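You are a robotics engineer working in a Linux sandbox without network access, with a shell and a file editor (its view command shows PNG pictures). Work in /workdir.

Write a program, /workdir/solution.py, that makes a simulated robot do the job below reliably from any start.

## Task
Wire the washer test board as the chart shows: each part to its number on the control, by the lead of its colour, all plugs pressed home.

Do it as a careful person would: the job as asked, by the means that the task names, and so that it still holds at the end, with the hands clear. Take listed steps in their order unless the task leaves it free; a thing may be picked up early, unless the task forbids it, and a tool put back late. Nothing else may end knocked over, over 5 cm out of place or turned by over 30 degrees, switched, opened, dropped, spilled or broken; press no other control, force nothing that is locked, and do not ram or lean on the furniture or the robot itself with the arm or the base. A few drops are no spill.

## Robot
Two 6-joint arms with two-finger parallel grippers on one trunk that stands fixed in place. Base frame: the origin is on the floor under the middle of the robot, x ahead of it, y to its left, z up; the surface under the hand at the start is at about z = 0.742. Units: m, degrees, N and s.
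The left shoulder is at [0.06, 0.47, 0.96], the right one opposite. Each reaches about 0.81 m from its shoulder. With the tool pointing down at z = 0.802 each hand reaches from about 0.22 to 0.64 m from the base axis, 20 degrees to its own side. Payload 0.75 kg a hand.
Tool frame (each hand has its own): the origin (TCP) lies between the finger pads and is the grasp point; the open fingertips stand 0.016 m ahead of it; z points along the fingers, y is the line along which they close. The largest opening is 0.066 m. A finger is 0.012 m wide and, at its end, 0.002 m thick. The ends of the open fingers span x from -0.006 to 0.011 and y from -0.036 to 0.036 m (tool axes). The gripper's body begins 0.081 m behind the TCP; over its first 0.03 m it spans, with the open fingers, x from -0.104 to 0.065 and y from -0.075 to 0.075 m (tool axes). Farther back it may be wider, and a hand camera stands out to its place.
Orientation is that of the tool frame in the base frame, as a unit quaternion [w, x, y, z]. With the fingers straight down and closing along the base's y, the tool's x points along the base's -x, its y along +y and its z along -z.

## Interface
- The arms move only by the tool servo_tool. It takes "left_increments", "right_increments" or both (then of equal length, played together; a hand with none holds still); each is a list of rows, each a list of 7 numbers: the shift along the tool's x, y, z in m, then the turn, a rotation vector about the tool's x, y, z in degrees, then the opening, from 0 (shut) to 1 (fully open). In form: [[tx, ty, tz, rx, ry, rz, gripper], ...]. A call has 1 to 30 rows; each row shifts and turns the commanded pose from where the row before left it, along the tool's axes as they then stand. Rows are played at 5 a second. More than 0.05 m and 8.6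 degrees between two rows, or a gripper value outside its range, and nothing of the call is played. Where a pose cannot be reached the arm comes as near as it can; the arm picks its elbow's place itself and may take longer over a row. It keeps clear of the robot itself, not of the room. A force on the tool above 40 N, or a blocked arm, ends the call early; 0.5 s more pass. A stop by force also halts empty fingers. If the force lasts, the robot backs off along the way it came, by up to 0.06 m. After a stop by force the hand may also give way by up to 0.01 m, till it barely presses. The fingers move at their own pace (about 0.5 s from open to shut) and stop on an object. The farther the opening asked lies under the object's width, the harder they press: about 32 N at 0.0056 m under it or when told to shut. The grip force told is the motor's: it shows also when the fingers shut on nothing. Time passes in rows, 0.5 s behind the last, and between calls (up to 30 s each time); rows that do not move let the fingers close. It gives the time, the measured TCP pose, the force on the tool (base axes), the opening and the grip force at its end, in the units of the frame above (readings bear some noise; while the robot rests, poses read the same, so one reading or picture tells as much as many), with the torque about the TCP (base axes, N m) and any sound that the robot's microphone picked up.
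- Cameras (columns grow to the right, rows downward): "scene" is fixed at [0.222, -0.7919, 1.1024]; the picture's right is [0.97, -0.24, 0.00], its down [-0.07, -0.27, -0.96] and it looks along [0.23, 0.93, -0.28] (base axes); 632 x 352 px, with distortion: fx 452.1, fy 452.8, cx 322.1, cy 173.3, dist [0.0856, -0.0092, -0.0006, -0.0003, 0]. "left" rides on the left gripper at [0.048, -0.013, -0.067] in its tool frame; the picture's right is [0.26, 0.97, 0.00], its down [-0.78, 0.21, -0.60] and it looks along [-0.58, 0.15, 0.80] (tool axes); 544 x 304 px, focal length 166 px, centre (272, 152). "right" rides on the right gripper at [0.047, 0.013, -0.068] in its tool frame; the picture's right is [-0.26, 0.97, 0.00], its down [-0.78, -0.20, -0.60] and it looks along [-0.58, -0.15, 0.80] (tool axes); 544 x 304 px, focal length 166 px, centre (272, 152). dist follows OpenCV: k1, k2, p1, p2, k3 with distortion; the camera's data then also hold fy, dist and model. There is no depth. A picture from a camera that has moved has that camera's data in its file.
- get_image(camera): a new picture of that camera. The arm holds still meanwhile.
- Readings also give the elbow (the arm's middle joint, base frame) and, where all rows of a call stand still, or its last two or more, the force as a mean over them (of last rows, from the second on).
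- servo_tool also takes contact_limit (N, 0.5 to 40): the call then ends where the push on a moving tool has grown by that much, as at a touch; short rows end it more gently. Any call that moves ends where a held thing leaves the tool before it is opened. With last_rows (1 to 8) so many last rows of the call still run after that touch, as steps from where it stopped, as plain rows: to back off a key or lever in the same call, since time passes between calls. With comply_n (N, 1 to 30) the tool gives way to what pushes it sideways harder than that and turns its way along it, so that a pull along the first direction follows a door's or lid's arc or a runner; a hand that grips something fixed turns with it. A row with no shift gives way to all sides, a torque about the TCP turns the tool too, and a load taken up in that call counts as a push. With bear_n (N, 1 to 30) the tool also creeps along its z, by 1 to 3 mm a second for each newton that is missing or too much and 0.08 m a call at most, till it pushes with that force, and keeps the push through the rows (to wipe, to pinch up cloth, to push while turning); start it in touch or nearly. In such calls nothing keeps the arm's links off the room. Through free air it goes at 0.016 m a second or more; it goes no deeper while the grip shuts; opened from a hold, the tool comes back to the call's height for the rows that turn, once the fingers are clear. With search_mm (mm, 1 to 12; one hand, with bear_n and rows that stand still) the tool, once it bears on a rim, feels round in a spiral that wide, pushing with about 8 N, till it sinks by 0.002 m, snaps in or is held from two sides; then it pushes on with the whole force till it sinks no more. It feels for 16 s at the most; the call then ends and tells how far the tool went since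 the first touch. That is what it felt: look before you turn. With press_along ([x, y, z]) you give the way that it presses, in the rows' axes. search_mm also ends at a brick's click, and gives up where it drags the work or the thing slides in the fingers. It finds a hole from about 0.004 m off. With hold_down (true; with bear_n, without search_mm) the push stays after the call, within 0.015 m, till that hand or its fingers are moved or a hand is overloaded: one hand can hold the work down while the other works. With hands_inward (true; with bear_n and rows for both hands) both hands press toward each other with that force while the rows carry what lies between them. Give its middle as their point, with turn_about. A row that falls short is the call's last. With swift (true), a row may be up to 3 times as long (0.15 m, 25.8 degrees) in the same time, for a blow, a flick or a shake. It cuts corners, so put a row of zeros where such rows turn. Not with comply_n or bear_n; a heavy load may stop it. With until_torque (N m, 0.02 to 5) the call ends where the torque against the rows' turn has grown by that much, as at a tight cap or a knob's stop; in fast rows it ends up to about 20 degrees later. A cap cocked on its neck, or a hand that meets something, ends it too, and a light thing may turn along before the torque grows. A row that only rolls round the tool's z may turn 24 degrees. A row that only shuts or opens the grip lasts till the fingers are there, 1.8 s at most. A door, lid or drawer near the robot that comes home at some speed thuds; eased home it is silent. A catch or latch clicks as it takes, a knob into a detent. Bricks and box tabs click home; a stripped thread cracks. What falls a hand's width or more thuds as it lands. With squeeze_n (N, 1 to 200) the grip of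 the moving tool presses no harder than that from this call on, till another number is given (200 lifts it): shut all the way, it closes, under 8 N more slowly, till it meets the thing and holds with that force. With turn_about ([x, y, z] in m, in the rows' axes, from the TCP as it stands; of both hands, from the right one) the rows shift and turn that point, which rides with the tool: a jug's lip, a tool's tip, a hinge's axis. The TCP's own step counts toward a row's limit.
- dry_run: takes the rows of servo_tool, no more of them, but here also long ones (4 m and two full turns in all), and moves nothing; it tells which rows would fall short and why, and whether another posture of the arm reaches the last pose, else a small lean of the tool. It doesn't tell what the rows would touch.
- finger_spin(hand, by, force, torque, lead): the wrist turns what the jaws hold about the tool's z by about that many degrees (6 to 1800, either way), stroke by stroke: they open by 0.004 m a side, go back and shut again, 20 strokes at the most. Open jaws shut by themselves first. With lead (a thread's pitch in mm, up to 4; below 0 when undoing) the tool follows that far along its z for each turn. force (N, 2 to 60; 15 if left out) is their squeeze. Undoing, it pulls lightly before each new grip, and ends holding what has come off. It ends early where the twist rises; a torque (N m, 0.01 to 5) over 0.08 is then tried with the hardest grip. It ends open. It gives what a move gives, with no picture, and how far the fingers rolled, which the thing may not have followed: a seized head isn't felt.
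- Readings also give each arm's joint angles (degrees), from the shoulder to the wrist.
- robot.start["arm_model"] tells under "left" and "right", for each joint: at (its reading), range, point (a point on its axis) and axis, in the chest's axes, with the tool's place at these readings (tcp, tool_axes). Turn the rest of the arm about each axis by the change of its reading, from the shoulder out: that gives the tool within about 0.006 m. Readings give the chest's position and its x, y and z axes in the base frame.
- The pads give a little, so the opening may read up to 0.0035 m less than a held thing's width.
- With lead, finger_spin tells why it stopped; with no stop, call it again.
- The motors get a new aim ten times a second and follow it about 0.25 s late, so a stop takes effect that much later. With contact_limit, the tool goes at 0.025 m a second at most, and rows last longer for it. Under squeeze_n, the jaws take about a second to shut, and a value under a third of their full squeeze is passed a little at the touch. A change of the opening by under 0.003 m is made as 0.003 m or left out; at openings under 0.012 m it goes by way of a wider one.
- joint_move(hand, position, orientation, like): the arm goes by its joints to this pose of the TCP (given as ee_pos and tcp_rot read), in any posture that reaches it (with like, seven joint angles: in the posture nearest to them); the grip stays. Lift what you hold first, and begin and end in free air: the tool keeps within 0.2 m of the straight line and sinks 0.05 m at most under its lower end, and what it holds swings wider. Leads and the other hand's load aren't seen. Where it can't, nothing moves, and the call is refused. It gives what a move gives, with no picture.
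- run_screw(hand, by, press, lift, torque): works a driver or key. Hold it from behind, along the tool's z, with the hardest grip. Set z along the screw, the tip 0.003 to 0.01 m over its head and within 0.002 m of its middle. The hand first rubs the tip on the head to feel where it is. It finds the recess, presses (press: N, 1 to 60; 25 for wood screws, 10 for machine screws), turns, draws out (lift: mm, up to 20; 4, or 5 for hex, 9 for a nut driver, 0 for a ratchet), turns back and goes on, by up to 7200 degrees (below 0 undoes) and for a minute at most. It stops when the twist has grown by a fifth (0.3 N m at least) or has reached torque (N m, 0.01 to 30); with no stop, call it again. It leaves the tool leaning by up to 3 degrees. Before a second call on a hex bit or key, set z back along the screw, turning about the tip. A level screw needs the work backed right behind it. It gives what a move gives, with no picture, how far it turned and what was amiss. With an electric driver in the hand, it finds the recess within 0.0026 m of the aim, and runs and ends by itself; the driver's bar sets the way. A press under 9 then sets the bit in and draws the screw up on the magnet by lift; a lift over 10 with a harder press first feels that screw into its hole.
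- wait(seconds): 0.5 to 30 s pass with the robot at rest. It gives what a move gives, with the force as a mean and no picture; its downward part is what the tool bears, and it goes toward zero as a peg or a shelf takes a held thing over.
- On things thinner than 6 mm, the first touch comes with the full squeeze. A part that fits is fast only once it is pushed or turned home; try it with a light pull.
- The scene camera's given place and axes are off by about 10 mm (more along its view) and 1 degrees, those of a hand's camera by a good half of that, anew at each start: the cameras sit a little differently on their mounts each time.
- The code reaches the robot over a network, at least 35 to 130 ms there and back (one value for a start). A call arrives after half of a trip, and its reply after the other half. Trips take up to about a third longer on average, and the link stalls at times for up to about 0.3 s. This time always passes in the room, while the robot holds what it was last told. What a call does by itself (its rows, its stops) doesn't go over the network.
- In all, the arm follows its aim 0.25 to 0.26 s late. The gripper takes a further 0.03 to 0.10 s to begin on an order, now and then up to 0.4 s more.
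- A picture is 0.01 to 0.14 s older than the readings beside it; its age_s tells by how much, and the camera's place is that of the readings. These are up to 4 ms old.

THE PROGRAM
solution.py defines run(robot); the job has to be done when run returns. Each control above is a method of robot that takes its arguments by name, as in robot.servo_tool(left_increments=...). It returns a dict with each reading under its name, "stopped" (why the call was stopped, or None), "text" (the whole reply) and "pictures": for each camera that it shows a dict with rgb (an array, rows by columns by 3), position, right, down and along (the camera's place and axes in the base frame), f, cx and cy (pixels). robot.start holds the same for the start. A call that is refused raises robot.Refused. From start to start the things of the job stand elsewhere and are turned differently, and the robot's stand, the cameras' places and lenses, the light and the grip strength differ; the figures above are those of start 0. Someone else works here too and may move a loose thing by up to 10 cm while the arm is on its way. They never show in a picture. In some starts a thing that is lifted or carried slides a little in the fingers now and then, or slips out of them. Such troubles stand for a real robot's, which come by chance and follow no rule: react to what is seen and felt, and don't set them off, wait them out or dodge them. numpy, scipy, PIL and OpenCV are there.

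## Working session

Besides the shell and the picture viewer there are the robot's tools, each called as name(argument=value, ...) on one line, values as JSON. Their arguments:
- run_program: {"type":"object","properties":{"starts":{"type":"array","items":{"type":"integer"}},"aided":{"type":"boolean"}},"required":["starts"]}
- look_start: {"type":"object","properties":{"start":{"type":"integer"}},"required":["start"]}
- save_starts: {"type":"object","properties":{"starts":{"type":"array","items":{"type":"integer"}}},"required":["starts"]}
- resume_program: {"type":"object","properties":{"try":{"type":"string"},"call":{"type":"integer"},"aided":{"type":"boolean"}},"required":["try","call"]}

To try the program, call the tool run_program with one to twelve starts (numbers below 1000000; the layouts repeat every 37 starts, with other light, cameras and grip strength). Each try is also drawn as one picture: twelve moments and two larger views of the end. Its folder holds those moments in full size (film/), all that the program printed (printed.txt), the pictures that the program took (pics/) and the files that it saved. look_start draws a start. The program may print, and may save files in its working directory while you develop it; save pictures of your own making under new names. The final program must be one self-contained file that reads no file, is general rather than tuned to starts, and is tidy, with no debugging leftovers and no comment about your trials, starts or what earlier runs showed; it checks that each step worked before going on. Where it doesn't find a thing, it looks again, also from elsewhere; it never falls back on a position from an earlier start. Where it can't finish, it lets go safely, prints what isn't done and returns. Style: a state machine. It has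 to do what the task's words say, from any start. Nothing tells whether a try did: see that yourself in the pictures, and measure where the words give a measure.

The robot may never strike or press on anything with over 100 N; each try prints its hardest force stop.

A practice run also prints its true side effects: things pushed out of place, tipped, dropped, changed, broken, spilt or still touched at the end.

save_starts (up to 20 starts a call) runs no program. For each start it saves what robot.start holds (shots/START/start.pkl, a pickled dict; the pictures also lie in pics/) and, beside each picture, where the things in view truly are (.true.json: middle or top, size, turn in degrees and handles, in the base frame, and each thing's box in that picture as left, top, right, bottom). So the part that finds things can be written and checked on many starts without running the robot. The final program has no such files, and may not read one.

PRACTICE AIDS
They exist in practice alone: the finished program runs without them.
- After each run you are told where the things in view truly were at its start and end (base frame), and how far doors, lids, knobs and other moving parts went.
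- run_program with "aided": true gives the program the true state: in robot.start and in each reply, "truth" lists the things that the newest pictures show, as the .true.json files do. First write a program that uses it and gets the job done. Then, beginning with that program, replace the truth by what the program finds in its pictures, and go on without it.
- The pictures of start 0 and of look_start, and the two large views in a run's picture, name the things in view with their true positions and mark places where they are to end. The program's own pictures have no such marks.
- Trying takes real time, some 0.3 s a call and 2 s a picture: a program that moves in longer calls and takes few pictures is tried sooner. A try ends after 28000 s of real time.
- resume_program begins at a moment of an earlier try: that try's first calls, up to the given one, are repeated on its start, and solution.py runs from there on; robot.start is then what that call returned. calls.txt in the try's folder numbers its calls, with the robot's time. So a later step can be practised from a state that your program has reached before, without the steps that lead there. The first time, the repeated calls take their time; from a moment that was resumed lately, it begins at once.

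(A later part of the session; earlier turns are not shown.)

```bash
cd /workdir && ls && wc -l src/*.py && cat src/10_geometry.py src/15_kinematics.py src/20_edges.py src/30_camera.py
```

```text
dev
pics
runs
shots
solution.py
src
start0
view
   93 src/10_geometry.py
   67 src/15_kinematics.py
  139 src/20_edges.py
   89 src/30_camera.py
   61 src/40_board.py
   59 src/45_rig.py
  118 src/50_arms.py
  144 src/60_plugs.py
  144 src/70_planner.py
  366 src/80_job.py
 1280 total
import itertools

import cv2
import numpy as np
from scipy.optimize import least_squares
from scipy.spatial.transform import Rotation

MM = 0.001
DEG = np.pi / 180
X, Y, Z = np.eye(3)
HANDS = ("left", "right")
OTHER = {"left": "right", "right": "left"}


# ---------------------------------------------------------------- geometry

def twist(values):
    """The 4 x 4 pose(s) of a shift (m) and a rotation vector (rad)."""
    values = np.asarray(values, float)
    flat = values.reshape(-1, 6)
    poses = np.tile(np.eye(4), (len(flat), 1, 1))
    poses[:, :3, :3] = Rotation.from_rotvec(flat[:, 3:]).as_matrix()
    poses[:, :3, 3] = flat[:, :3]
    return poses.reshape(values.shape[:-1] + (4, 4))


def untwist(poses):
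    flat = poses.reshape(-1, 4, 4)
    turns = Rotation.from_matrix(flat[:, :3, :3]).as_rotvec()
    return np.c_[flat[:, :3, 3], turns].reshape(poses.shape[:-2] + (6,))


def shift(vectors):
    poses = np.tile(np.eye(4), np.shape(vectors)[:-1] + (1, 1))
    poses[..., :3, 3] = vectors
    return poses


def turn(axis, degrees):
    """The pose(s) turned about a unit axis."""
    angle = np.asarray(degrees, float)[..., None, None] * DEG
    cross = np.zeros((4, 4))
    cross[[2, 0, 1], [1, 2, 0]] = axis
    cross -= cross.T
    return np.eye(4) + np.sin(angle) * cross + (1 - np.cos(angle)) * (cross @ cross)


def inverse(poses):
    return np.linalg.inv(poses)


def carry(poses, points):
    """Points (n x 3) taken through one pose or through each of several."""
    return points @ np.swapaxes(poses[..., :3, :3], -1, -2) + poses[..., None, :3, 3]


def place(pose):
    return pose[..., :3, 3]


def put(pose, position):
    """The same orientation at another position."""
    return shift(position - place(pose)) @ pose


def norm(vectors):
    return np.linalg.norm(vectors, axis=-1)


def unit(vectors):
    return vectors / np.maximum(norm(vectors), 1e-12)[..., None]


def heading(vectors):
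    return np.arctan2(vectors[..., 1], vectors[..., 0]) / DEG


def wrap(degrees, period=360):
    return (degrees + period / 2) % period - period / 2


def apart(first, second):
    """Distance (m) and angle (degrees) between two poses."""
    step = untwist(inverse(first) @ second)
    return norm(step[..., :3]), norm(step[..., 3:]) / DEG


def lattice(*axes):
    return np.stack(np.meshgrid(*axes, indexing="ij"), -1).reshape(-1, len(axes)).astype(float)


def ramp(values, low, high):
    return np.clip((values - low) / (high - low), 0, 1)


# ---------------------------------------------------------------- arm kinematics

SIDE = {"left": 1, "right": -1}
SHOULDER = {"left": np.array([0.06, 0.47, 0.96]), "right": np.array([0.06, -0.47, 0.96])}
UPPER_ARM, FOREARM, HAND_LENGTH, ELBOW_CRANK = 0.30585, 0.3, 0.19973, 11.227
JOINT_LIMITS = np.array([[-60, -70, 16, -165, 12, -167], [120, 66, 160, 165, 120, 167]])
UNREACHABLE = 100


def tool_pose(position, yaw=0.0, tilt=0.0):
    """Fingers down, then raised by tilt toward the heading yaw, the camera below them."""
    return shift(position) @ turn(Z, yaw) @ turn(Y, 180 - tilt)


def links(hand, joints):
    """The frames of the six joints and of the tool, for rows of joint angles."""
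    angles, sign = np.moveaxis(np.asarray(joints, float), -1, 0), -SIDE[hand]
    base = shift(SHOULDER[hand]) @ turn(Z, sign * angles[0])
    shoulder = base @ turn(Y, angles[1] + ELBOW_CRANK)
    elbow = shoulder @ shift(UPPER_ARM * Z) @ turn(Y, angles[2] - ELBOW_CRANK)
    forearm = elbow @ shift(FOREARM * Z) @ turn(Z, sign * angles[3])
    wrist = forearm @ turn(Y, angles[4])
    flange = wrist @ turn(Z, sign * angles[5])
    return base, shoulder, elbow, forearm, wrist, flange, flange @ shift(HAND_LENGTH * Z)


def forward(hand, joints):
    return links(hand, joints)[-1]


def jacobian(hand, joints):
    """How the TCP shifts for a degree of each joint."""
    places = place(forward(hand, joints[..., None, :] + np.vstack([np.zeros(6), np.eye(6) * 0.01])))
    return np.swapaxes(places[..., 1:, :] - places[..., :1, :], -1, -2) / 0.01


def solve(hand, poses):
    """The joint angles for these tool poses; the elbow of a pose out of reach lies beyond its limit."""
    wrist = place(poses) - poses[..., :3, 2] * HAND_LENGTH - SHOULDER[hand]
    span, sign = np.clip(norm(wrist), 0.05, UPPER_ARM + FOREARM - 1e-6), -SIDE[hand]
    bend = np.arccos((span ** 2 - UPPER_ARM ** 2 - FOREARM ** 2) / (2 * UPPER_ARM * FOREARM)) / DEG
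    lift = np.arccos((span ** 2 + UPPER_ARM ** 2 - FOREARM ** 2) / (2 * span * UPPER_ARM))
    lean = (np.arccos(unit(wrist)[..., 2]) - lift) / DEG
    rest = turn(Y, -lean - bend) @ turn(Z, -heading(wrist)) @ poses
    return np.stack([sign * heading(wrist), lean - ELBOW_CRANK, bend + ELBOW_CRANK - (norm(wrist) - span) / MM,
                     sign * heading(rest[..., :2, 2]), np.arccos(np.clip(rest[..., 2, 2], -1, 1)) / DEG,
                     sign * heading(rest[..., 2, :2] * [-1, 1])], -1)


def strain(joints):
    """A cost that grows toward the joints' limits and is prohibitive beyond them."""
    margins = np.minimum(joints - JOINT_LIMITS[0], JOINT_LIMITS[1] - joints) / [8, 4, 12, 12, 10, 8]
    return np.where(margins > 0, 4 * np.exp(-np.abs(margins)), UNREACHABLE - 10 * margins).sum(-1)


def straight(hand, start, end):
    """Joint waypoints that keep the TCP on a straight line while the wrist turns evenly."""
    route = np.linspace(start, end, 17)
    line = np.linspace(*place(forward(hand, route[[0, -1]])), 17)
    inner = route[1:-1]
    for _ in range(8):
        misses = line[1:-1] - place(forward(hand, inner))
        steps = np.linalg.pinv(jacobian(hand, inner)[..., :3], 0.05) @ misses[..., None]
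        inner[:, :3] = np.clip(inner[:, :3] + np.clip(steps[..., 0], -12, 12), *JOINT_LIMITS[:, :3])
    return route[1:]


# ---------------------------------------------------------------- fitting models to pictures

def sample(image, pixels):
    """The image at pixel positions (... x 2), interpolated; zero outside it."""
    grid = np.clip(pixels, -9, 9999).astype(np.float32).reshape(-1, pixels.shape[-2], 2)
    values = cv2.remap(image, grid, None, cv2.INTER_LINEAR)
    return values.reshape(pixels.shape[:-1] + image.shape[2:])


class Outline:
    """Points along the edges of a rigid thing, and the boxes that can hide them."""

    def __init__(self):
        self.rows = np.zeros((0, 10))
        self.solids = np.zeros((0, 2, 3))

    def line(self, start, end, spacing, dark=(0, 0, 0), weight=1.0):
        """An edge (mm); dark points to its darker side, where that is known."""
        start, end = np.array(start, float), np.array(end, float)
        count = max(1, round(norm(end - start) / spacing))
        step = (end - start) / count
        rows = [np.r_[(start + (i + 0.5) * step) * MM, step * MM, np.array(dark) * MM, weight]
                for i in range(count)]
        self.rows = np.vstack([self.rows, rows])

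    def patch(self, xs, ys, z, spacing, darkness=0, weight=1.0):
        """A level rectangle that is darker (1) or lighter (-1) than its ground."""
        for i, inward in ((0, darkness), (1, -darkness)):
            self.line((xs[i], ys[0], z), (xs[i], ys[1], z), spacing, inward * X, weight)
            self.line((xs[0], ys[i], z), (xs[1], ys[i], z), spacing, inward * Y, weight)

    def solid(self, xs, ys, zs):
        corners = np.array([xs, ys, zs], float).T + [[0.05], [-0.05]]
        self.solids = np.vstack([self.solids, [corners * MM]])

    def box(self, xs, ys, zs, spacing, weight=1.0):
        for z in zs:
            self.patch(xs, ys, z, spacing, weight=weight)
        for x, y in lattice(xs, ys):
            self.line((x, y, zs[0]), (x, y, zs[1]), spacing, weight=weight)
        self.solid(xs, ys, zs)

    def hidden(self, points, eye):
        """Which points lie behind one of the solids, seen from the eye."""
        rays = (eye - points + 1e-9)[:, None, None]
        spans = (self.solids[None] - points[:, None, None]) / rays
        enter, leave = spans.min(2).max(-1), spans.max(2).min(-1)
        return ((enter < leave) & (leave > 0) & (enter < 1)).any(1)


def find_edges(view, pixels, normals, darker, reach, keep=4):
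    """Offsets and strengths of the sharpest edges across each pixel."""
    steps = np.arange(-reach - 1, reach + 1.1, 0.5)
    track = pixels[:, None] + steps[:, None] * normals[:, None]
    aside = (normals[:, ::-1] * [1, -1])[:, None]
    profile = sum(sample(view.rgb, track + k * aside) for k in (-1, 0, 1)) / 3
    slope = profile[:, 2:] - profile[:, :-2]
    size = norm(slope)
    before, peak, after = size[:, :-2], size[:, 1:-1], size[:, 2:]
    contrast = norm(slope[:, 1:-1] / (profile[:, 2:-2] + 25))
    strength = contrast ** 2 / (contrast ** 2 + 0.1 ** 2)
    strength *= (peak > before) & (peak >= after) & (sample(view.clear, track[:, 2:-2]) > 0.99)
    strength *= slope[:, 1:-1].sum(-1) * darker[:, None] <= 0
    offset = steps[2:-2] + 0.25 * (after - before) / np.maximum(2 * peak - before - after, 1e-6)
    best = np.argsort(-strength, 1)[:, :keep]
    return np.clip(np.take_along_axis(offset, best, 1), -99, 99), np.take_along_axis(strength, best, 1)


def edge_terms(view, outline, poses, reach):
    """Edge candidates for the visible outline at poses[0], and how it moves with the other poses."""
    points = outline.rows[:, :3]
    pixels = view.project(carry(poses[0], points))
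    shown = (sample(view.clear, pixels) > 0.99) & ~outline.hidden(points, place(inverse(poses[0])))
    if not shown.any():
        return None
    rows, points, pixels = outline.rows[shown], points[shown], pixels[shown]
    along = view.project(carry(poses[0], points + rows[:, 3:6] * 0.1)) - pixels
    normals = unit(along[:, ::-1] * [1, -1])
    darkward = view.project(carry(poses[0], points + rows[:, 6:9] * 0.1)) - pixels
    darker = np.sign((darkward * normals).sum(1).round(6))
    moves = ((view.project(carry(poses[1:], points)) - pixels) * normals).sum(-1).T
    weights = rows[:, 9] * np.minimum(1, 4 * norm(along))
    return (moves, weights, *find_edges(view, pixels, normals, darker, reach))


class Fit:
    """Parameters of a model, the share of its edges that were met, and what those tell."""

    def __init__(self, values, share=0.0, met=0.0, information=None):
        self.values, self.share, self.met, self.information = values, share, met, information


def fit_edges(views, outline, in_camera, spread, reaches, start=None, tries=40):
    """Lay an outline on the edges of the views.

    in_camera(view, values) gives the model's poses in the camera for rows of parameters, which are
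    expected about zero with the covariance spread @ spread.T.
    """
    count = spread.shape[1]
    state = np.zeros(count) if start is None else np.linalg.lstsq(spread, start, rcond=None)[0]
    random = np.random.default_rng(0)
    for reach in reaches:
        nudged = (state + np.vstack([np.zeros(count), np.eye(count) * 0.01])) @ spread.T
        terms = [edge_terms(view, outline, in_camera(view, nudged), reach) for view in views]
        terms = [term for term in terms if term]
        if not terms:
            return Fit(spread @ state)
        moves, weights, offsets, strengths = (np.concatenate(part) for part in zip(*terms))
        moves = moves / 0.01
        steps = random.normal(size=(tries, count)) * np.linspace(0, 1.5, tries)[:, None]
        steps /= np.maximum(1, np.abs(steps @ moves.T).mean(1) * 2 / reach)[:, None]
        for blur in np.r_[np.geomspace(max(1, reach / 4), 0.7, 8), 0.7, 0.7]:
            misses = offsets - (steps @ moves.T)[..., None]
            votes = strengths * np.exp(-0.5 * np.minimum((misses / blur) ** 2, 60))
            belief = votes * (0.5 * weights / blur ** 2 / (votes.sum(-1) + 0.2))[..., None]
            information = (moves.T * belief.sum(-1)[:, None]) @ moves
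            pull = (belief * misses).sum(-1) @ moves - (state + steps)
            steps += np.linalg.solve(information + np.eye(count), pull[..., None])[..., 0]
        met = votes.max(-1) @ weights
        best = np.argmax(met - 0.5 * norm(state + steps) ** 2)
        state, tries = state + steps[best], max(4, tries // 4)
    scale = np.linalg.pinv(spread)
    return Fit(spread @ state, met[best] / weights.sum(), met[best], scale.T @ information[best] @ scale)


def climb(score, starts, spread, rounds=6, brood=60):
    """Random hill climbing from each row of starts; gives the rows and scores, best first."""
    random = np.random.default_rng(0)
    rows = np.arange(len(starts))
    for size in np.geomspace(1, 0.25, rounds):
        steps = random.normal(size=(len(starts), brood, len(spread))) * spread * size
        steps[:, 0] = 0
        trials = starts[:, None] + steps
        scores = score(trials.reshape(-1, len(spread))).reshape(-1, brood)
        starts = trials[rows, scores.argmax(1)]
    order = np.argsort(-scores.max(1))
    return starts[order], scores.max(1)[order]


# ---------------------------------------------------------------- hand cameras

# Convex pieces of one finger: tool x, distance from the gripping face, tool z (mm).
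FINGER_PIECES = [
    [(8.5, 0, 16.8), (-0.5, -0.5, 15.5), (8.5, 2, 16), (-25, 6, -50), (-24, 7, -56), (20, 4.5, -38),
     (20, 25.5, -38), (-25, 25.5, -50), (19.5, 7, -57)],
    [(x, y, z) for x, z in ((19.5, -37), (24.2, -41.9), (26.4, -44.6), (27.5, -47.1), (27.6, -50.3),
                            (26.3, -53.2), (24.2, -55.6), (19.5, -57.5)) for y in (5.5, 26)],
    [(x, y, z) for x in (19.5, -19) for y in (7, 26) for z in (-56, -74)],
]


def finger_outline(gap, length):
    """The outer edges of both fingers, over the given share of their length."""
    outline = Outline()
    for side in (1, -1):
        for start, end, dark in (((8.5, 1.7, 16), (17.9, 21.1, -30), -X),
                                 ((-0.5, -0.3, 15.2), (-22, 5.7, -42), side * Y)):
            start, end = ((np.array(point) + Y * gap / MM / 2) * [1, side, 1] for point in (start, end))
            outline.line(start, start + (end - start) * length, 1.5, dark)
    return outline


def picture_pose(picture):
    pose = shift(picture["position"])
    axes = np.array([picture["right"], picture["down"], picture["along"]]).T
    pose[:3, :3] = Rotation.from_matrix(axes).as_matrix()
    return pose


class View:
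    """One picture of a hand camera, with the state of its arm."""

    def __init__(self, picture, hand, joints, gap):
        self.hand, self.joints, self.gap = hand, joints, gap
        self.focal = picture["f"]
        self.centre = np.array([picture["cx"], picture["cy"]]) - 0.5
        self.rgb = cv2.GaussianBlur(np.asarray(picture["rgb"], np.float32), (0, 0), 0.6)
        self.clear = np.pad(np.ones(np.array(self.rgb.shape[:2]) - 6, np.float32), 3)
        self.pose = picture_pose(picture)
        logs = np.log(self.rgb + 8)
        self.light = logs.mean(-1)
        self.chroma = logs[..., ::2] - logs[..., 1:2]
        self.chroma -= self.grey_point()
        self.maps = {}

    def grey_point(self):
        """The colour cast: the commonest nearly neutral chroma."""
        chroma = self.chroma[::4, ::4][self.light[::4, ::4] > 4]
        grey = np.zeros(2, np.float32)
        for width in (0.15, 0.12, 0.1, 0.08, 0.08):
            weights = np.exp(-0.5 * (norm(chroma - grey) / width) ** 2)
            grey = weights @ chroma / (weights.sum() + 1)
        return grey

    def project(self, points):
        """Pixels of points in the camera's frame; those behind it land far outside."""
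        depth = points[..., 2:]
        return np.where(depth > 0, points[..., :2], 1) / np.maximum(depth, 1e-4) * self.focal + self.centre

    def pixels(self, points):
        return self.project(carry(inverse(self.pose), points))

    def rays(self, pixels):
        flat = (pixels - self.centre) / self.focal
        return unit(np.c_[flat, np.ones(len(flat))]) @ self.pose[:3, :3].T

    def mask_fingers(self, mount):
        covered = np.zeros(self.clear.shape, np.uint8)
        for piece in FINGER_PIECES:
            for side in (1, -1):
                points = carry(inverse(mount), (np.array(piece) * MM + Y * self.gap / 2) * [1, side, 1])
                points[:, 2] = np.maximum(points[:, 2], MM)
                cv2.fillConvexPoly(covered, cv2.convexHull(self.project(points).round().astype(np.int32)), 1)
        self.clear *= 1 - cv2.dilate(covered, np.ones((5, 5), np.uint8))


def fit_mount(views, mount):
    """The camera's true pose in the tool frame, from the open fingers' edges; and the fit's share."""
    spread = np.diag([5 * MM] * 3 + [0.5 * DEG] * 3)

    def in_camera(_, values):
        return inverse(mount @ twist(values))

    tips = fit_edges(views, finger_outline(views[0].gap, 0.5), in_camera, spread, (30, 8), tries=100)
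    fit = fit_edges(views, finger_outline(views[0].gap, 1), in_camera, spread, (6, 3), tips.values)
    return mount @ twist(fit.values), fit.share
```

```bash
cd /workdir && cat src/40_board.py src/45_rig.py
```

```text
# ---------------------------------------------------------------- the board

# Board frame (mm): origin in the mouth of the middle part's socket, x toward the control, z up.
PART_YS = (144, 72, 0, -72, -144)
CONTROL_X = 134.7
CONTROL_YS = (104, 52, 0, -52, -104)
BOARD_XS, BOARD_YS, BOARD_Z, TABLE_Z = (-67.5, 169.1), (-187.7, 187.7), -33.5, -45.5


def board_outline():
    outline = Outline()
    outline.box(BOARD_XS, BOARD_YS, (TABLE_Z, BOARD_Z), 5, 0.5)
    outline.box((103.1, 156.4), (-134.2, 134.2), (BOARD_Z, 0), 3, 0.7)
    for y in CONTROL_YS:
        outline.patch((CONTROL_X - 3.6, CONTROL_X + 3.6), (y - 6.7, y + 6.7), 0, 2, 1, 1.5)
    for y in PART_YS:
        outline.patch((-3.6, 3.6), (y - 6.7, y + 6.7), 0, 2, 1, 1.5)
        outline.box((-12.7, 12.7), (y - 14.7, y + 14.7), (BOARD_Z, 0), 3)
        outline.patch((-65.5, -52.7), (y - 33.5, y + 33.5), BOARD_Z, 5, -1, 0.5)
        outline.solid((-44, -13), (y - 22, y + 22), (BOARD_Z, -5))
    return outline


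def board_swatches():
    """Groups of points with the colour they should show (wood, red, blue), and their weights."""
    ys, xs = np.linspace(-175, 175, 15), np.linspace(-40, 155, 8)
    groups = [(lattice((30, 60, 90), ys, [BOARD_Z]), 0, 2), (lattice(xs, (-178, 178), [BOARD_Z]), 0, 2),
              (lattice(xs, (-199, 199), [TABLE_Z]), 0, -1), (lattice([-79], ys, [TABLE_Z]), 0, -1),
              (lattice((112, 148), ys[2:-2], [0]), 0, -1), (lattice((-6, 6), PART_YS, [0]), 0, -1),
              (lattice((-32, -24), (9, 17), [0]), 1, 1), (lattice((-32, -24), (-9, -17), [0]), 2, 1)]
    points = np.vstack([group for group, _, _ in groups]) * MM
    weights = np.vstack([np.tile(np.eye(3)[colour] * weight / len(group), (len(group), 1))
                         for group, colour, weight in groups])
    return points, weights


BOARD = board_outline()


def find_board(view):
    """Search a whole picture for the board: its pose in the camera and the share of edges met."""
    red, blue = view.chroma[..., 0], view.chroma[..., 1]
    wood = ramp(0.6 * red - 0.8 * blue, 0.2, 0.4) * ramp(red, 0.75, 0.55) * ramp(red, 0.02, 0.1)
    colours = cv2.GaussianBlur(np.dstack([wood, ramp(red, 0.5, 0.8), ramp(blue - red, 0.4, 0.8)]), (0, 0), 2)
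    points, weights = board_swatches()
    to_camera = inverse(view.pose)

    def score(values):
        return (sample(colours, view.project(carry(to_camera @ twist(values), points))) * weights).sum((1, 2))

    grid = lattice(np.arange(0.22, 0.62, 0.012), np.arange(-0.26, 0.26, 0.012), [0.785], [0], [0],
                   np.arange(-20, 21, 10) * DEG)
    spread = np.array([8 * MM] * 3 + [3 * DEG] * 3)
    found, _ = climb(score, grid[np.argsort(-score(grid))[:6]], spread, rounds=10, brood=100)
    fits = []
    for rough in to_camera @ twist(found[:3]):
        fit = fit_edges([view], BOARD, lambda _, values: rough @ twist(values), np.diag(spread), (10, 5, 3))
        fits.append((rough @ twist(fit.values), fit.share))
    return max(fits, key=lambda fit: fit[1])


# ---------------------------------------------------------------- calibration

class Rig:
    """The arms' true geometry and the board's place, as all pictures of the board so far tell them."""

    # For each arm: offsets of the joints' readings, of its foot and of its tool.
    SPREAD = np.array([[1.5, 0.7, 0.7, 3, 2, 2.5], [3 * MM] * 3 + [DEG] * 3, [MM] * 3 + [0.5 * DEG] * 3])

    def __init__(self):
        self.errors = {hand: np.zeros((3, 6)) for hand in HANDS}
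        self.sightings = {hand: [] for hand in HANDS}
        self.mount = {}
        self.board = None

    def foot(self, hand):
        return shift(SHOULDER[hand]) @ twist(self.errors[hand][1]) @ shift(-SHOULDER[hand])

    def tool(self, hand, joints):
        """The tool's true pose at these readings."""
        return self.foot(hand) @ forward(hand, joints + self.errors[hand][0]) @ twist(self.errors[hand][2])

    def joints(self, hand, poses):
        """The readings at which the tool truly has these poses."""
        plain = inverse(self.foot(hand)) @ poses @ inverse(twist(self.errors[hand][2]))
        return solve(hand, plain) - self.errors[hand][0]

    def learn(self, view, rough=None, doubt=1.0):
        """Calibrate by a view if it shows the board well; gives the board's pose as this view has it."""
        rough = inverse(view.pose) @ self.board if rough is None else rough
        spread = np.diag([MM] * 3 + [0.4 * DEG] * 3) * doubt
        spread[:3, 3:] = np.cross(place(inverse(rough)), spread[3:, 3:]).T
        fit = fit_edges([view], BOARD, lambda _, values: rough @ twist(values), spread, (3 + 2 * doubt, 4, 3))
        if fit.share < 0.5 or fit.met < 40:
            return None
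        covariance = 4 * inverse(fit.information + np.eye(6)) + np.diag([0.4 * MM] * 3 + [0.1 * DEG] * 3) ** 2
        seen = rough @ twist(fit.values)
        self.sightings[view.hand].append((view.joints, seen, np.linalg.cholesky(inverse(covariance)).T))
        if self.board is None:
            self.board = view.pose @ seen
        self.adjust()
        return view.pose @ seen

    def adjust(self):
        data = {hand: [np.array(part) for part in zip(*rows)] for hand, rows in self.sightings.items() if rows}

        def misses(values):
            self.board = shift(values[:3] * MM) @ turn(Z, values[3])
            self.errors = dict(zip(HANDS, values[4:].reshape(2, 3, 6) * self.SPREAD))
            parts = [values[4:]]
            for hand, (joints, seen, whitening) in data.items():
                gaps = untwist(inverse(self.board) @ self.tool(hand, joints) @ self.mount[hand] @ seen)
                parts.append((whitening @ gaps[..., None]).ravel())
            return np.concatenate(parts)

        errors = np.array([self.errors[hand] for hand in HANDS]) / self.SPREAD
        start = np.r_[place(self.board) / MM, heading(self.board[:, 0]), errors.ravel()]
        misses(least_squares(misses, start, loss="soft_l1", f_scale=2, ftol=1e-4, max_nfev=30).x)
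```

```bash
cd /workdir && cat src/50_arms.py src/60_plugs.py
```

```text
# ---------------------------------------------------------------- moving the arms

FULL_GAP = 0.066
DEAD_BAND = np.array([0.28, 0.65, 0.42, 0.15, 0.12, 0.25])


class Mishap(Exception):
    """A step did not go as planned."""


def rows_needed(hand, path):
    """The share of a row that each step of a joint path takes at full speed."""
    poses = forward(hand, path)
    shifts, turns = apart(poses[:-1], poses[1:])
    return np.max([shifts / 0.048, turns / 8.4, np.abs(np.diff(path, axis=0)).max(1) / 11], 0) + 1e-6


class Arms:
    """Moves the tools to true poses through servo_tool and keeps track of what each arm has been told."""

    def __init__(self, robot, rig):
        self.robot, self.rig, self.reply = robot, rig, robot.start
        self.aim = {hand: self.joints(hand) for hand in HANDS}
        self.slack = {hand: np.zeros(6) for hand in HANDS}
        self.opening = {hand: min(FULL_GAP, self.gap(hand)) for hand in HANDS}

    def joints(self, hand):
        joints = np.delete(np.array(self.reply[hand + "_joint angles"], float), 2)
        miss = self.reply[hand + "_ee_pos"] - place(forward(hand, joints))
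        return joints + np.linalg.pinv(jacobian(hand, joints), 0.05) @ miss

    def pose(self, hand):
        return self.rig.tool(hand, self.joints(hand))

    def gap(self, hand):
        return self.reply[hand + "_finger_gap"]

    def grips(self, hand):
        return self.opening[hand] == 0 and self.gap(hand) > 8 * MM

    def force(self, hand):
        return np.array(self.reply[hand + "_contact_force"])

    def heard(self, sound):
        return any(line.startswith("heard") and sound in line for line in self.reply["text"].splitlines())

    def look(self, hand):
        view = View(self.robot.get_image(camera=hand)["pictures"][hand], hand, self.joints(hand), self.gap(hand))
        view.index = len(SPY.log) - 1  #D
        if hand in self.rig.mount:
            view.pose = self.pose(hand) @ self.rig.mount[hand]
            if not self.grips(hand):
                view.mask_fingers(self.rig.mount[hand])
        return view

    def play(self, paths, **options):
        """One row for each entry of the hands' equally long joint paths; False if the call was stopped."""
        for first in range(0, len(next(iter(paths.values()))), 30):
            for hand, path in paths.items():
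                part = np.array([self.aim[hand], *path[first:first + 30]])
                poses = forward(hand, part)
                steps = untwist(inverse(poses[:-1]) @ poses[1:]) / [1, 1, 1, DEG, DEG, DEG]
                opening = float(self.opening[hand] / FULL_GAP)
                options[hand + "_increments"] = [row + [opening] for row in steps.round(8).tolist()]
                for step in np.diff(part, axis=0):
                    self.slack[hand] = np.clip(self.slack[hand] + step, -DEAD_BAND, DEAD_BAND)
                self.aim[hand] = part[-1]
            self.reply = self.robot.servo_tool(**options)
            if self.reply["stopped"] or "out of reach" in self.reply["text"]:
                note("STOP", self.reply["stopped"] or "out of reach")  #D
                for hand in paths:
                    self.aim[hand], self.slack[hand] = self.joints(hand), np.zeros(6)
                return False
        return True

    def follow(self, routes, pace, **options):
        """Take the hands together through their joint waypoints, easing in and out."""
        marks = {hand: np.cumsum([0, *rows_needed(hand, route)]) for hand, route in routes.items()}
        for count in itertools.count(int(max(mark[-1] for mark in marks.values()) / pace) + 1):
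            speeds = np.minimum(np.arange(1, count + 1), 3)
            progress = np.cumsum([0, *np.minimum(speeds, speeds[::-1])])
            paths = {hand: np.array([np.interp(progress / progress[-1], mark / mark[-1], angle)
                                     for angle in routes[hand].T]).T for hand, mark in marks.items()}
            if all(rows_needed(hand, path).max() <= pace for hand, path in paths.items()):
                return self.play({hand: path[1:] for hand, path in paths.items()}, **options)

    def move(self, goals, pace=1.0, **options):
        """Straight to each hand's pose, or through its list of poses, aiming past the joints' friction."""
        routes = {}
        for hand, poses in goals.items():
            now, route = self.joints(hand), [self.aim[hand]]
            lag = self.aim[hand] - self.slack[hand] - now
            for joints in self.rig.joints(hand, np.reshape(poses, (-1, 4, 4))):
                step, now = joints - now, joints
                lag = lag * np.exp(-(norm(step) / 40) ** 2)
                slack = np.where(np.abs(step) > 0.07, 0.9 * DEAD_BAND * np.sign(step), self.slack[hand] / 2)
                route.extend(straight(hand, route[-1], np.clip(joints + lag + slack, *JOINT_LIMITS)))
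            routes[hand] = np.array(route)
        if not self.follow(routes, pace, **options) and not options:
            raise Mishap(self.reply["stopped"])

    def settle(self, hand, pose, loose):
        """Correct the aim till the tool is at the pose; a miss along the loose direction counts less."""
        for attempt in range(10):
            now, before = self.pose(hand), self.joints(hand)
            miss = place(now) - place(pose)
            if norm(miss - 0.6 * loose * (miss @ loose)) < (1 + 0.1 * attempt) * MM and apart(now, pose)[1] < 1.5:
                return True
            self.move({hand: pose}, 0.3)
            went = self.joints(hand) - before
            self.slack[hand] = np.where(np.abs(went) > 0.12, DEAD_BAND * np.sign(went), self.slack[hand])
        return False

    def grip(self, hand, gap, **options):
        self.opening[hand] = gap
        self.play({hand: [self.aim[hand]] * 2}, **options)


# ---------------------------------------------------------------- seeing the plugs

# Plug frame (mm): origin in the middle of the body, z toward the metal tip, y along the wide side.
BODY = np.array([6, 9, 12])
TIP = np.array([3, 6, 21])
# For each colour: its direction in the chroma plane, and where it begins to count and counts in full.
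HUES = {"red": (-5, 0.2, 0.65), "green": (-143, 0.12, 0.55), "blue": (133, 0.2, 0.55), "yellow": (-82, 0.3, 0.8)}


def plug_outline():
    outline = Outline()
    outline.box(*((-half, half) for half in BODY - 0.3), 1.5)
    outline.box((-TIP[0], TIP[0]), (-TIP[1], TIP[1]), (BODY[2], TIP[2]), 1.2)
    return outline


def plug_probes():
    """Pairs of points on and around a plug: sideways (in its half widths, plus mm), along it, toward the eye."""
    body, beside = ([(1, step, z, 0) for z in (-7, 0, 7)] for step in (-2.5, 2.5))
    tip, around = [(0.25, 0, 17.5, 2)], [(0.6, 3.5, 19, 0), (0, 3, 26.5, 0), (1, 0, -18, 0)]
    cable, verge = ([(0, step, z, 0) for z in (-19, -24, -29, -34)] for step in (0, 5.5))
    return np.array(body + beside + tip + around + cable + verge)[:, None] * [[1, 1, 1, 1], [-1, -1, 1, 1]]


PLUG = plug_outline()
PROBES = plug_probes().reshape(-1, 4)


def likeness(view, colour):
    """For each pixel: how much it looks like this colour's lead, and a tint that speaks against that."""
    if colour not in view.maps:
        if colour in HUES:
            angle, low, high = HUES[colour]
            along, across = np.moveaxis(view.chroma @ turn(Z, angle)[:2, :2], -1, 0)
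            layers = ramp(along - 1.2 * np.abs(across), low, high), np.zeros_like(along)
        else:
            layers = 5.5 - view.light, ramp(norm(view.chroma), 0.2, 0.5)
        view.maps = {colour: np.dstack(layers).astype(np.float32)}
    return view.maps[colour]


def plug_contrast(views, colour, poses):
    """How well a plug at each pose stands out in the views, up to 1: by its tip, sides, ends and cable."""
    total, weight = np.zeros((5, len(poses))), 0.1
    for view in views:
        in_camera = inverse(view.pose) @ poses
        eyes = place(inverse(in_camera))
        toward = unit(eyes * [1, 1, 0])[:, None]
        aside = np.cross(Z, toward)
        widths = (np.abs(aside) @ BODY * PROBES[:, 0] + PROBES[:, 1])[..., None]
        pixels = view.project(carry(in_camera, (widths * aside + PROBES[:, 2:3] * Z + PROBES[:, 3:] * toward) * MM))
        values, tint = sample(likeness(view, colour), pixels).T.reshape(2, -1, 2, len(poses))
        body, beside, (tip,), (by_tip, ahead, behind), cable, verge = np.split(values, [3, 6, 7, 10, 14])
        cues = np.tanh(2.5 * np.array([body.min((0, 1)) - tip.max(0), *((body - beside).mean(0) + by_tip - tip),
                                       (body[0] - behind + ahead - tip).mean(0)]))
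        cues = np.vstack([cues, np.tanh(5 * (cable - verge).min(1)).mean(0)]) - tint[[0, 1, 2, 6]].mean((0, 1))
        weights = ramp(sample(view.clear, pixels).mean(1), 0.8, 1)
        weights *= np.minimum(1, 0.2 * norm(eyes[:, :2]) / norm(eyes) ** 2) ** 2
        total, weight = total + weights * cues, weight + weights
    return (total / weight).mean(0) - (total / weight).std(0) / 2


def fit_plug(views, pose, spread, reaches=(5, 3)):
    """Lay the plug's edges on the views, each of which may be a little off; gives the pose and the fit."""
    def in_camera(view, values):
        first = 6 + 2 * views.index(view)
        drift = np.c_[values[:, first:first + 2], np.zeros(len(values))]
        return shift(drift) @ inverse(view.pose) @ pose @ twist(values[:, :6])

    fit = fit_edges(views, PLUG, in_camera, np.diag([*spread] + [0.6 * MM] * 2 * len(views)), reaches)
    return pose @ twist(fit.values[:6]), fit


def fit_held(views, tool, held, doubt):
    """The pose in the tool's frame of a plug between the pads, where it can slide and pivot; and the fit."""
    free = np.abs(held[1, :3]) < 0.5
    spread = np.r_[np.where(free, doubt, 0.3 * MM), np.where(free, 0.5 * DEG, doubt * 40)]
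    steps = np.array([0, 2, -2])
    fits = [fit_plug(views, tool @ shift(step * doubt * X) @ held, spread, (9, 4, 3)) for step in steps]
    pose, fit = fits[np.argmax([fit.met for _, fit in fits] - np.abs(steps))]
    return inverse(tool) @ pose, fit


def views_of(views, position, most=5):
    """The nearest views that show a place."""
    shown = [view for view in views if sample(view.clear, view.pixels(position[None]))[0] > 0.99]
    return sorted(shown, key=lambda view: norm(place(view.pose) - position))[:most]


def locate_plug(views, colour, guess):
    """The pose of a loose plug near a guess, and how sure that is."""
    spread = np.array([2 * MM] * 3 + [8 * DEG] * 2 + [0])
    found, _ = climb(lambda values: plug_contrast(views, colour, guess @ twist(values)), np.zeros((2, 6)), spread)
    poses, fits = zip(*(fit_plug(views, rough @ turn(Z, roll), [2 * MM] * 3 + [7 * DEG] * 2 + [14 * DEG], (6, 4, 3))
                        for rough in (guess, guess @ twist(found[0])) for roll in (0, 45, 90, 135)))
    sureness = 0.7 * np.array([fit.share for fit in fits]) + 0.3 * plug_contrast(views, colour, np.array(poses))
    return poses[sureness.argmax()], sureness.max()


def plug_guesses(views, colour, board, free, most):
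    """Likely poses of loose plugs in free places, from blobs in the views laid onto level planes."""
    xs, ys = np.arange(-170, 330, 3), np.arange(-480, 480, 3)
    blobs = {1: [], -1: []}
    for level in (9, 20, 34, 52):
        points = carry(board, lattice(xs, ys, [TABLE_Z + level]) * MM).reshape(len(xs), len(ys), 3)
        total, weight = 0, 0
        for view in views:
            pixels, sight = view.pixels(points), place(view.pose) - points
            weights = sample(view.clear, pixels) * (0.2 * sight[..., 2] / (sight ** 2).sum(-1)) ** 2
            total, weight = total + weights[..., None] * sample(likeness(view, colour), pixels), weight + weights
        spot, ground = (cv2.GaussianBlur(total, (0, 0), size) / (cv2.GaussianBlur(weight, (0, 0), size) + 1e-6)[..., None]
                        for size in (1, 4))
        for sign, found in blobs.items():
            strength = sign * (spot - ground)[..., 0] * (1 - spot[..., 1]) * ramp(weight, 0.05, 0.4)
            peaks = (strength == cv2.dilate(strength, np.ones((3, 3)))) & (strength > 0.04)
            found.append(np.c_[points[peaks], strength[peaks]])
    turns = (turn(Z, np.arange(0, 360, 15))[:, None] @ turn(Y, (-90, -125))).reshape(-1, 4, 4)
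    starts = []
    for sign, along in ((1, -4), (1, 4), (-1, 17)):
        found = np.vstack(blobs[sign])
        found = found[np.argsort(-found[:, 3] * free(found[:, :3]))[:120]]
        starts.extend(shift(found[:, None, :3]) @ turns @ shift(-along * MM * Z))
    if not starts:
        return []

    def score(poses):
        return plug_contrast(views, colour, poses) * free(place(poses))

    scores = score(np.concatenate(starts)).reshape(len(starts), -1)
    best = [starts[index][scores[index].argmax()] for index in np.argsort(-scores.max(1))]
    found, scores = climb(lambda values: score(twist(values)), untwist(np.array(spaced(best, 7 * MM)[:24])),
                          np.array([2.5 * MM] * 3 + [12 * DEG] * 3), brood=40)
    return spaced(twist(found[scores > 0.2]), 14 * MM)[:most] if scores[0] > 0.2 else []


def spaced(poses, distance):
    """The poses without those that lie this near to an earlier one."""
    kept = []
    for pose in poses:
        if not kept or norm(place(np.array(kept)) - place(pose)).min() > distance:
            kept.append(pose)
    return kept
```

```bash
cd /workdir && cat src/70_planner.py
```

```text
# ---------------------------------------------------------------- choosing grips and poses

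PAD = np.array([3.5, 0, 11]) * MM
HAND_CORNERS = np.array([(x, y * side, z) for side in (1, -1) for x, y, z in (
    (27, 42, -48), (-25, 42, -50), (66, 32, -62), (32, 75, -81), (-32, 75, -81), (-104, 30, -81),
    (-104, 30, -111), (45, 45, -200), (-45, 45, -200), (5, 32, -15))]) * MM
# Boxes (mm): the table, the board, the control and the parts in the board's frame; the robot's own deck.
FIXTURES = np.array([[(-900, -900, -900), (900, 900, TABLE_Z)], list(zip(BOARD_XS, BOARD_YS, (-90, BOARD_Z))),
                     [(103, -135, -90), (157, 135, 0)],
                     *([(-13, y - 15, -90), (13, y + 15, 0)] for y in PART_YS),
                     *([(-46, y - 22, -90), (-13, y + 22, 0)] for y in PART_YS)]) * MM
DECK = np.array([[(-900, -900, 0), (160, 900, 830)]]) * MM


def grip_pose(angle, along, across=0.0):
    """A tool in the plug's frame, its pads at a place (mm), the plug's tip turned by angle to its camera."""
    return shift(np.array([across, 0, along]) * MM) @ turn(Y, -angle) @ shift(-PAD)


def grip_angle(held):
    return np.arctan2(held[0, 2], held[2, 2]) / DEG


def squared_up(held, gap):
    """The pose of a plug in the tool's frame once the fingers have shut on it to this gap."""
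    return shift(place(held) * [1, 0, 1]) @ turn(Y, grip_angle(held)) @ turn(Z, 0 if gap > 14 * MM else 90)


def backed(poses, distance):
    return poses @ shift(-distance * Z)


def box_distance(points, boxes):
    """The signed distance of points from the nearest box."""
    beyond = np.maximum(boxes[:, 0] - points[..., None, :], points[..., None, :] - boxes[:, 1])
    return (norm(np.maximum(beyond, 0)) + np.minimum(beyond.max(-1), 0)).min(-1)


class Planner:
    """Weighs tool poses by how easily an arm takes them and how clear the hand stays."""

    FRONT, REAR = 11, -4

    def __init__(self, arms, seated):
        self.arms, self.rig, self.seated = arms, arms.rig, seated
        self.random = np.random.RandomState(0)

    def socket_pose(self, socket, height=0.0):
        """The pose of a plug with its tip this high over the socket's mouth."""
        return self.rig.board @ shift(np.array([*socket, TIP[2]]) * MM + height * Z) @ turn(Y, 180)

    def clearance(self, points):
        """The signed distance of points from the table, the board with all that is on it, and the deck."""
        plugs = np.reshape([[(x - 9, y - 12, 0), (x + 9, y + 12, 36)] for x, y in self.seated], (-1, 2, 3)) * MM
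        local = carry(inverse(self.rig.board), points)
        return np.minimum(box_distance(local, np.vstack([FIXTURES, plugs])), box_distance(points, DECK))

    def free(self, points):
        return ramp(self.clearance(points), -5 * MM, MM)

    def effort(self, hand, poses, room=0.02):
        corners = carry(poses, HAND_CORNERS)
        local, free = carry(inverse(self.rig.board), corners), self.clearance(corners).min(-1)
        chart = np.max([0.205 + 0.4 * local[..., 2] - 0.9 * local[..., 0], np.abs(local[..., 1]) - 0.27,
                        local[..., 2] - 0.225], 0).min(-1)
        crowding = 4 * np.maximum(0, 1 - free / room) ** 2 + 2 * np.maximum(0, 1 - chart / 0.03)
        return strain(self.rig.joints(hand, poses)) + crowding

    def ease(self, hand, wish, distance=0.03, angle=15):
        """A pose near the wished one that the arm takes easily."""
        spread = np.array([distance] * 3 + [angle * DEG] * 3)

        def score(values):
            return -self.effort(hand, wish @ twist(values), 0.04) - norm(values / spread) ** 2

        return wish @ twist(climb(score, np.zeros((1, 6)), spread, rounds=10)[0][0])

    def insertion(self, socket):
        """The hand and the grip that suit a socket best."""
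        angles = np.arange(25, 61, 2.5)
        grips = grip_pose(angles, self.REAR)
        costs = np.array([self.effort(hand, self.socket_pose(socket) @ grips) for hand in HANDS])
        hand, angle = np.unravel_index((costs + ((angles - 30) / 18) ** 2).argmin(), costs.shape)
        return HANDS[hand], grips[angle]

    def pick(self, plug, stations):
        """The cost, hand and tool pose for taking up a lying plug, each hand at its station along it."""
        upright = max((plug @ turn(Z, roll) for roll in range(0, 360, 90)), key=lambda pose: pose[2, 0])
        angle, lean, flip = lattice(np.arange(60, 121, 7.5), np.arange(-30, 31, 5), (0, 180)).T
        options = []
        for hand, station in stations.items():
            pads = upright @ shift(np.array([2, 0, station]) * MM) @ turn(Z, lean) @ turn(Y, -angle)
            poses = shift(np.abs(lean)[:, None] * 0.12 * MM * Z) @ pads @ turn(Z, flip) @ shift(-PAD)
            costs = (self.effort(hand, poses) + strain(self.rig.joints(hand, backed(poses, 0.04))) / 4
                     + (lean / 15) ** 2)
            if station == self.FRONT:
                costs += ((angle - 110) / 20) ** 2 + UNREACHABLE * (angle < 90)
            else:
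                costs += ((angle - 80) / 30) ** 2 + flip / 150
            options.append((costs.min(), hand, poses[costs.argmin()]))
        return min(options, key=lambda option: option[0])

    def meeting(self, turns, last, anchor, reach):
        """The cost and plug pose that suit these turns of (hand, grip) and the way on to the last joints."""
        def score(values):
            poses, cost = twist(values), 0
            joints = [self.rig.joints(hand, poses @ grip) for hand, grip in turns]
            for hand, grip in turns:
                cost += self.effort(hand, poses @ grip, 0.11)
                cost += strain(self.rig.joints(hand, backed(poses @ grip, 0.06))) / 2
            cost += (norm(joints[0] - self.arms.joints(turns[0][0])) + norm(joints[-1] - last)) / 200
            cost += norm(joints[1] - self.arms.joints(turns[1][0])) / 400
            cost += sum((norm(again - joints[0]) / 120) ** 2 for again in joints[2:])
            cost += (np.maximum(0, norm(place(poses) - anchor) - reach) / 0.025) ** 2
            cost += (np.maximum(0, 0.3 - poses[:, 0, 3]) / 0.03) ** 2 + 4 * np.maximum(0, 0.2 - poses[:, 2, 2]) ** 2
            return -cost

        turned = Rotation.random(1200, random_state=self.random).as_rotvec()
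        centre = anchor + unit(np.array([0.38, 0, 1.2]) - anchor) * reach
        starts = np.c_[np.tile(centre, (len(turned), 1)), turned]
        starts = starts[np.argsort(-score(starts))[:4]]
        found, scores = climb(score, starts, np.array([0.03] * 3 + [0.2] * 3), rounds=8, brood=40)
        return -scores[0], twist(found[0])

    def handover(self, holder, held, socket, anchor, reach, whim):
        """Where to bring a held plug and the grips by which it gets ready; whim gives other ways a chance."""
        def facing(first, second):
            return first[:3, 2] @ second[:3, 2] < np.cos(108 * DEG)

        inserter, ready = self.insertion(socket)
        grip, helper = inverse(held), OTHER[inserter]
        last = self.rig.joints(inserter, self.socket_pose(socket) @ ready)
        rolls = turn(Z, np.arange(0, 360, 90))
        readies = rolls[::2] @ ready
        if holder == helper:
            ways = [[(inserter, ready)] for ready in readies if facing(grip, ready)]
        else:
            fronts = [*(rolls @ grip_pose(135, self.FRONT)), *(rolls @ grip_pose(165, self.FRONT))]
            ways = [[(helper, front), (inserter, ready)] for front in fronts
                    for ready in readies if facing(grip, front) and facing(front, ready)]
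        plans = [(*self.meeting([(holder, grip), *way], last, anchor, reach), way) for way in ways]
        return min(plans, key=lambda plan: plan[0] + whim * self.random.rand(), default=(np.inf, None, None))
```

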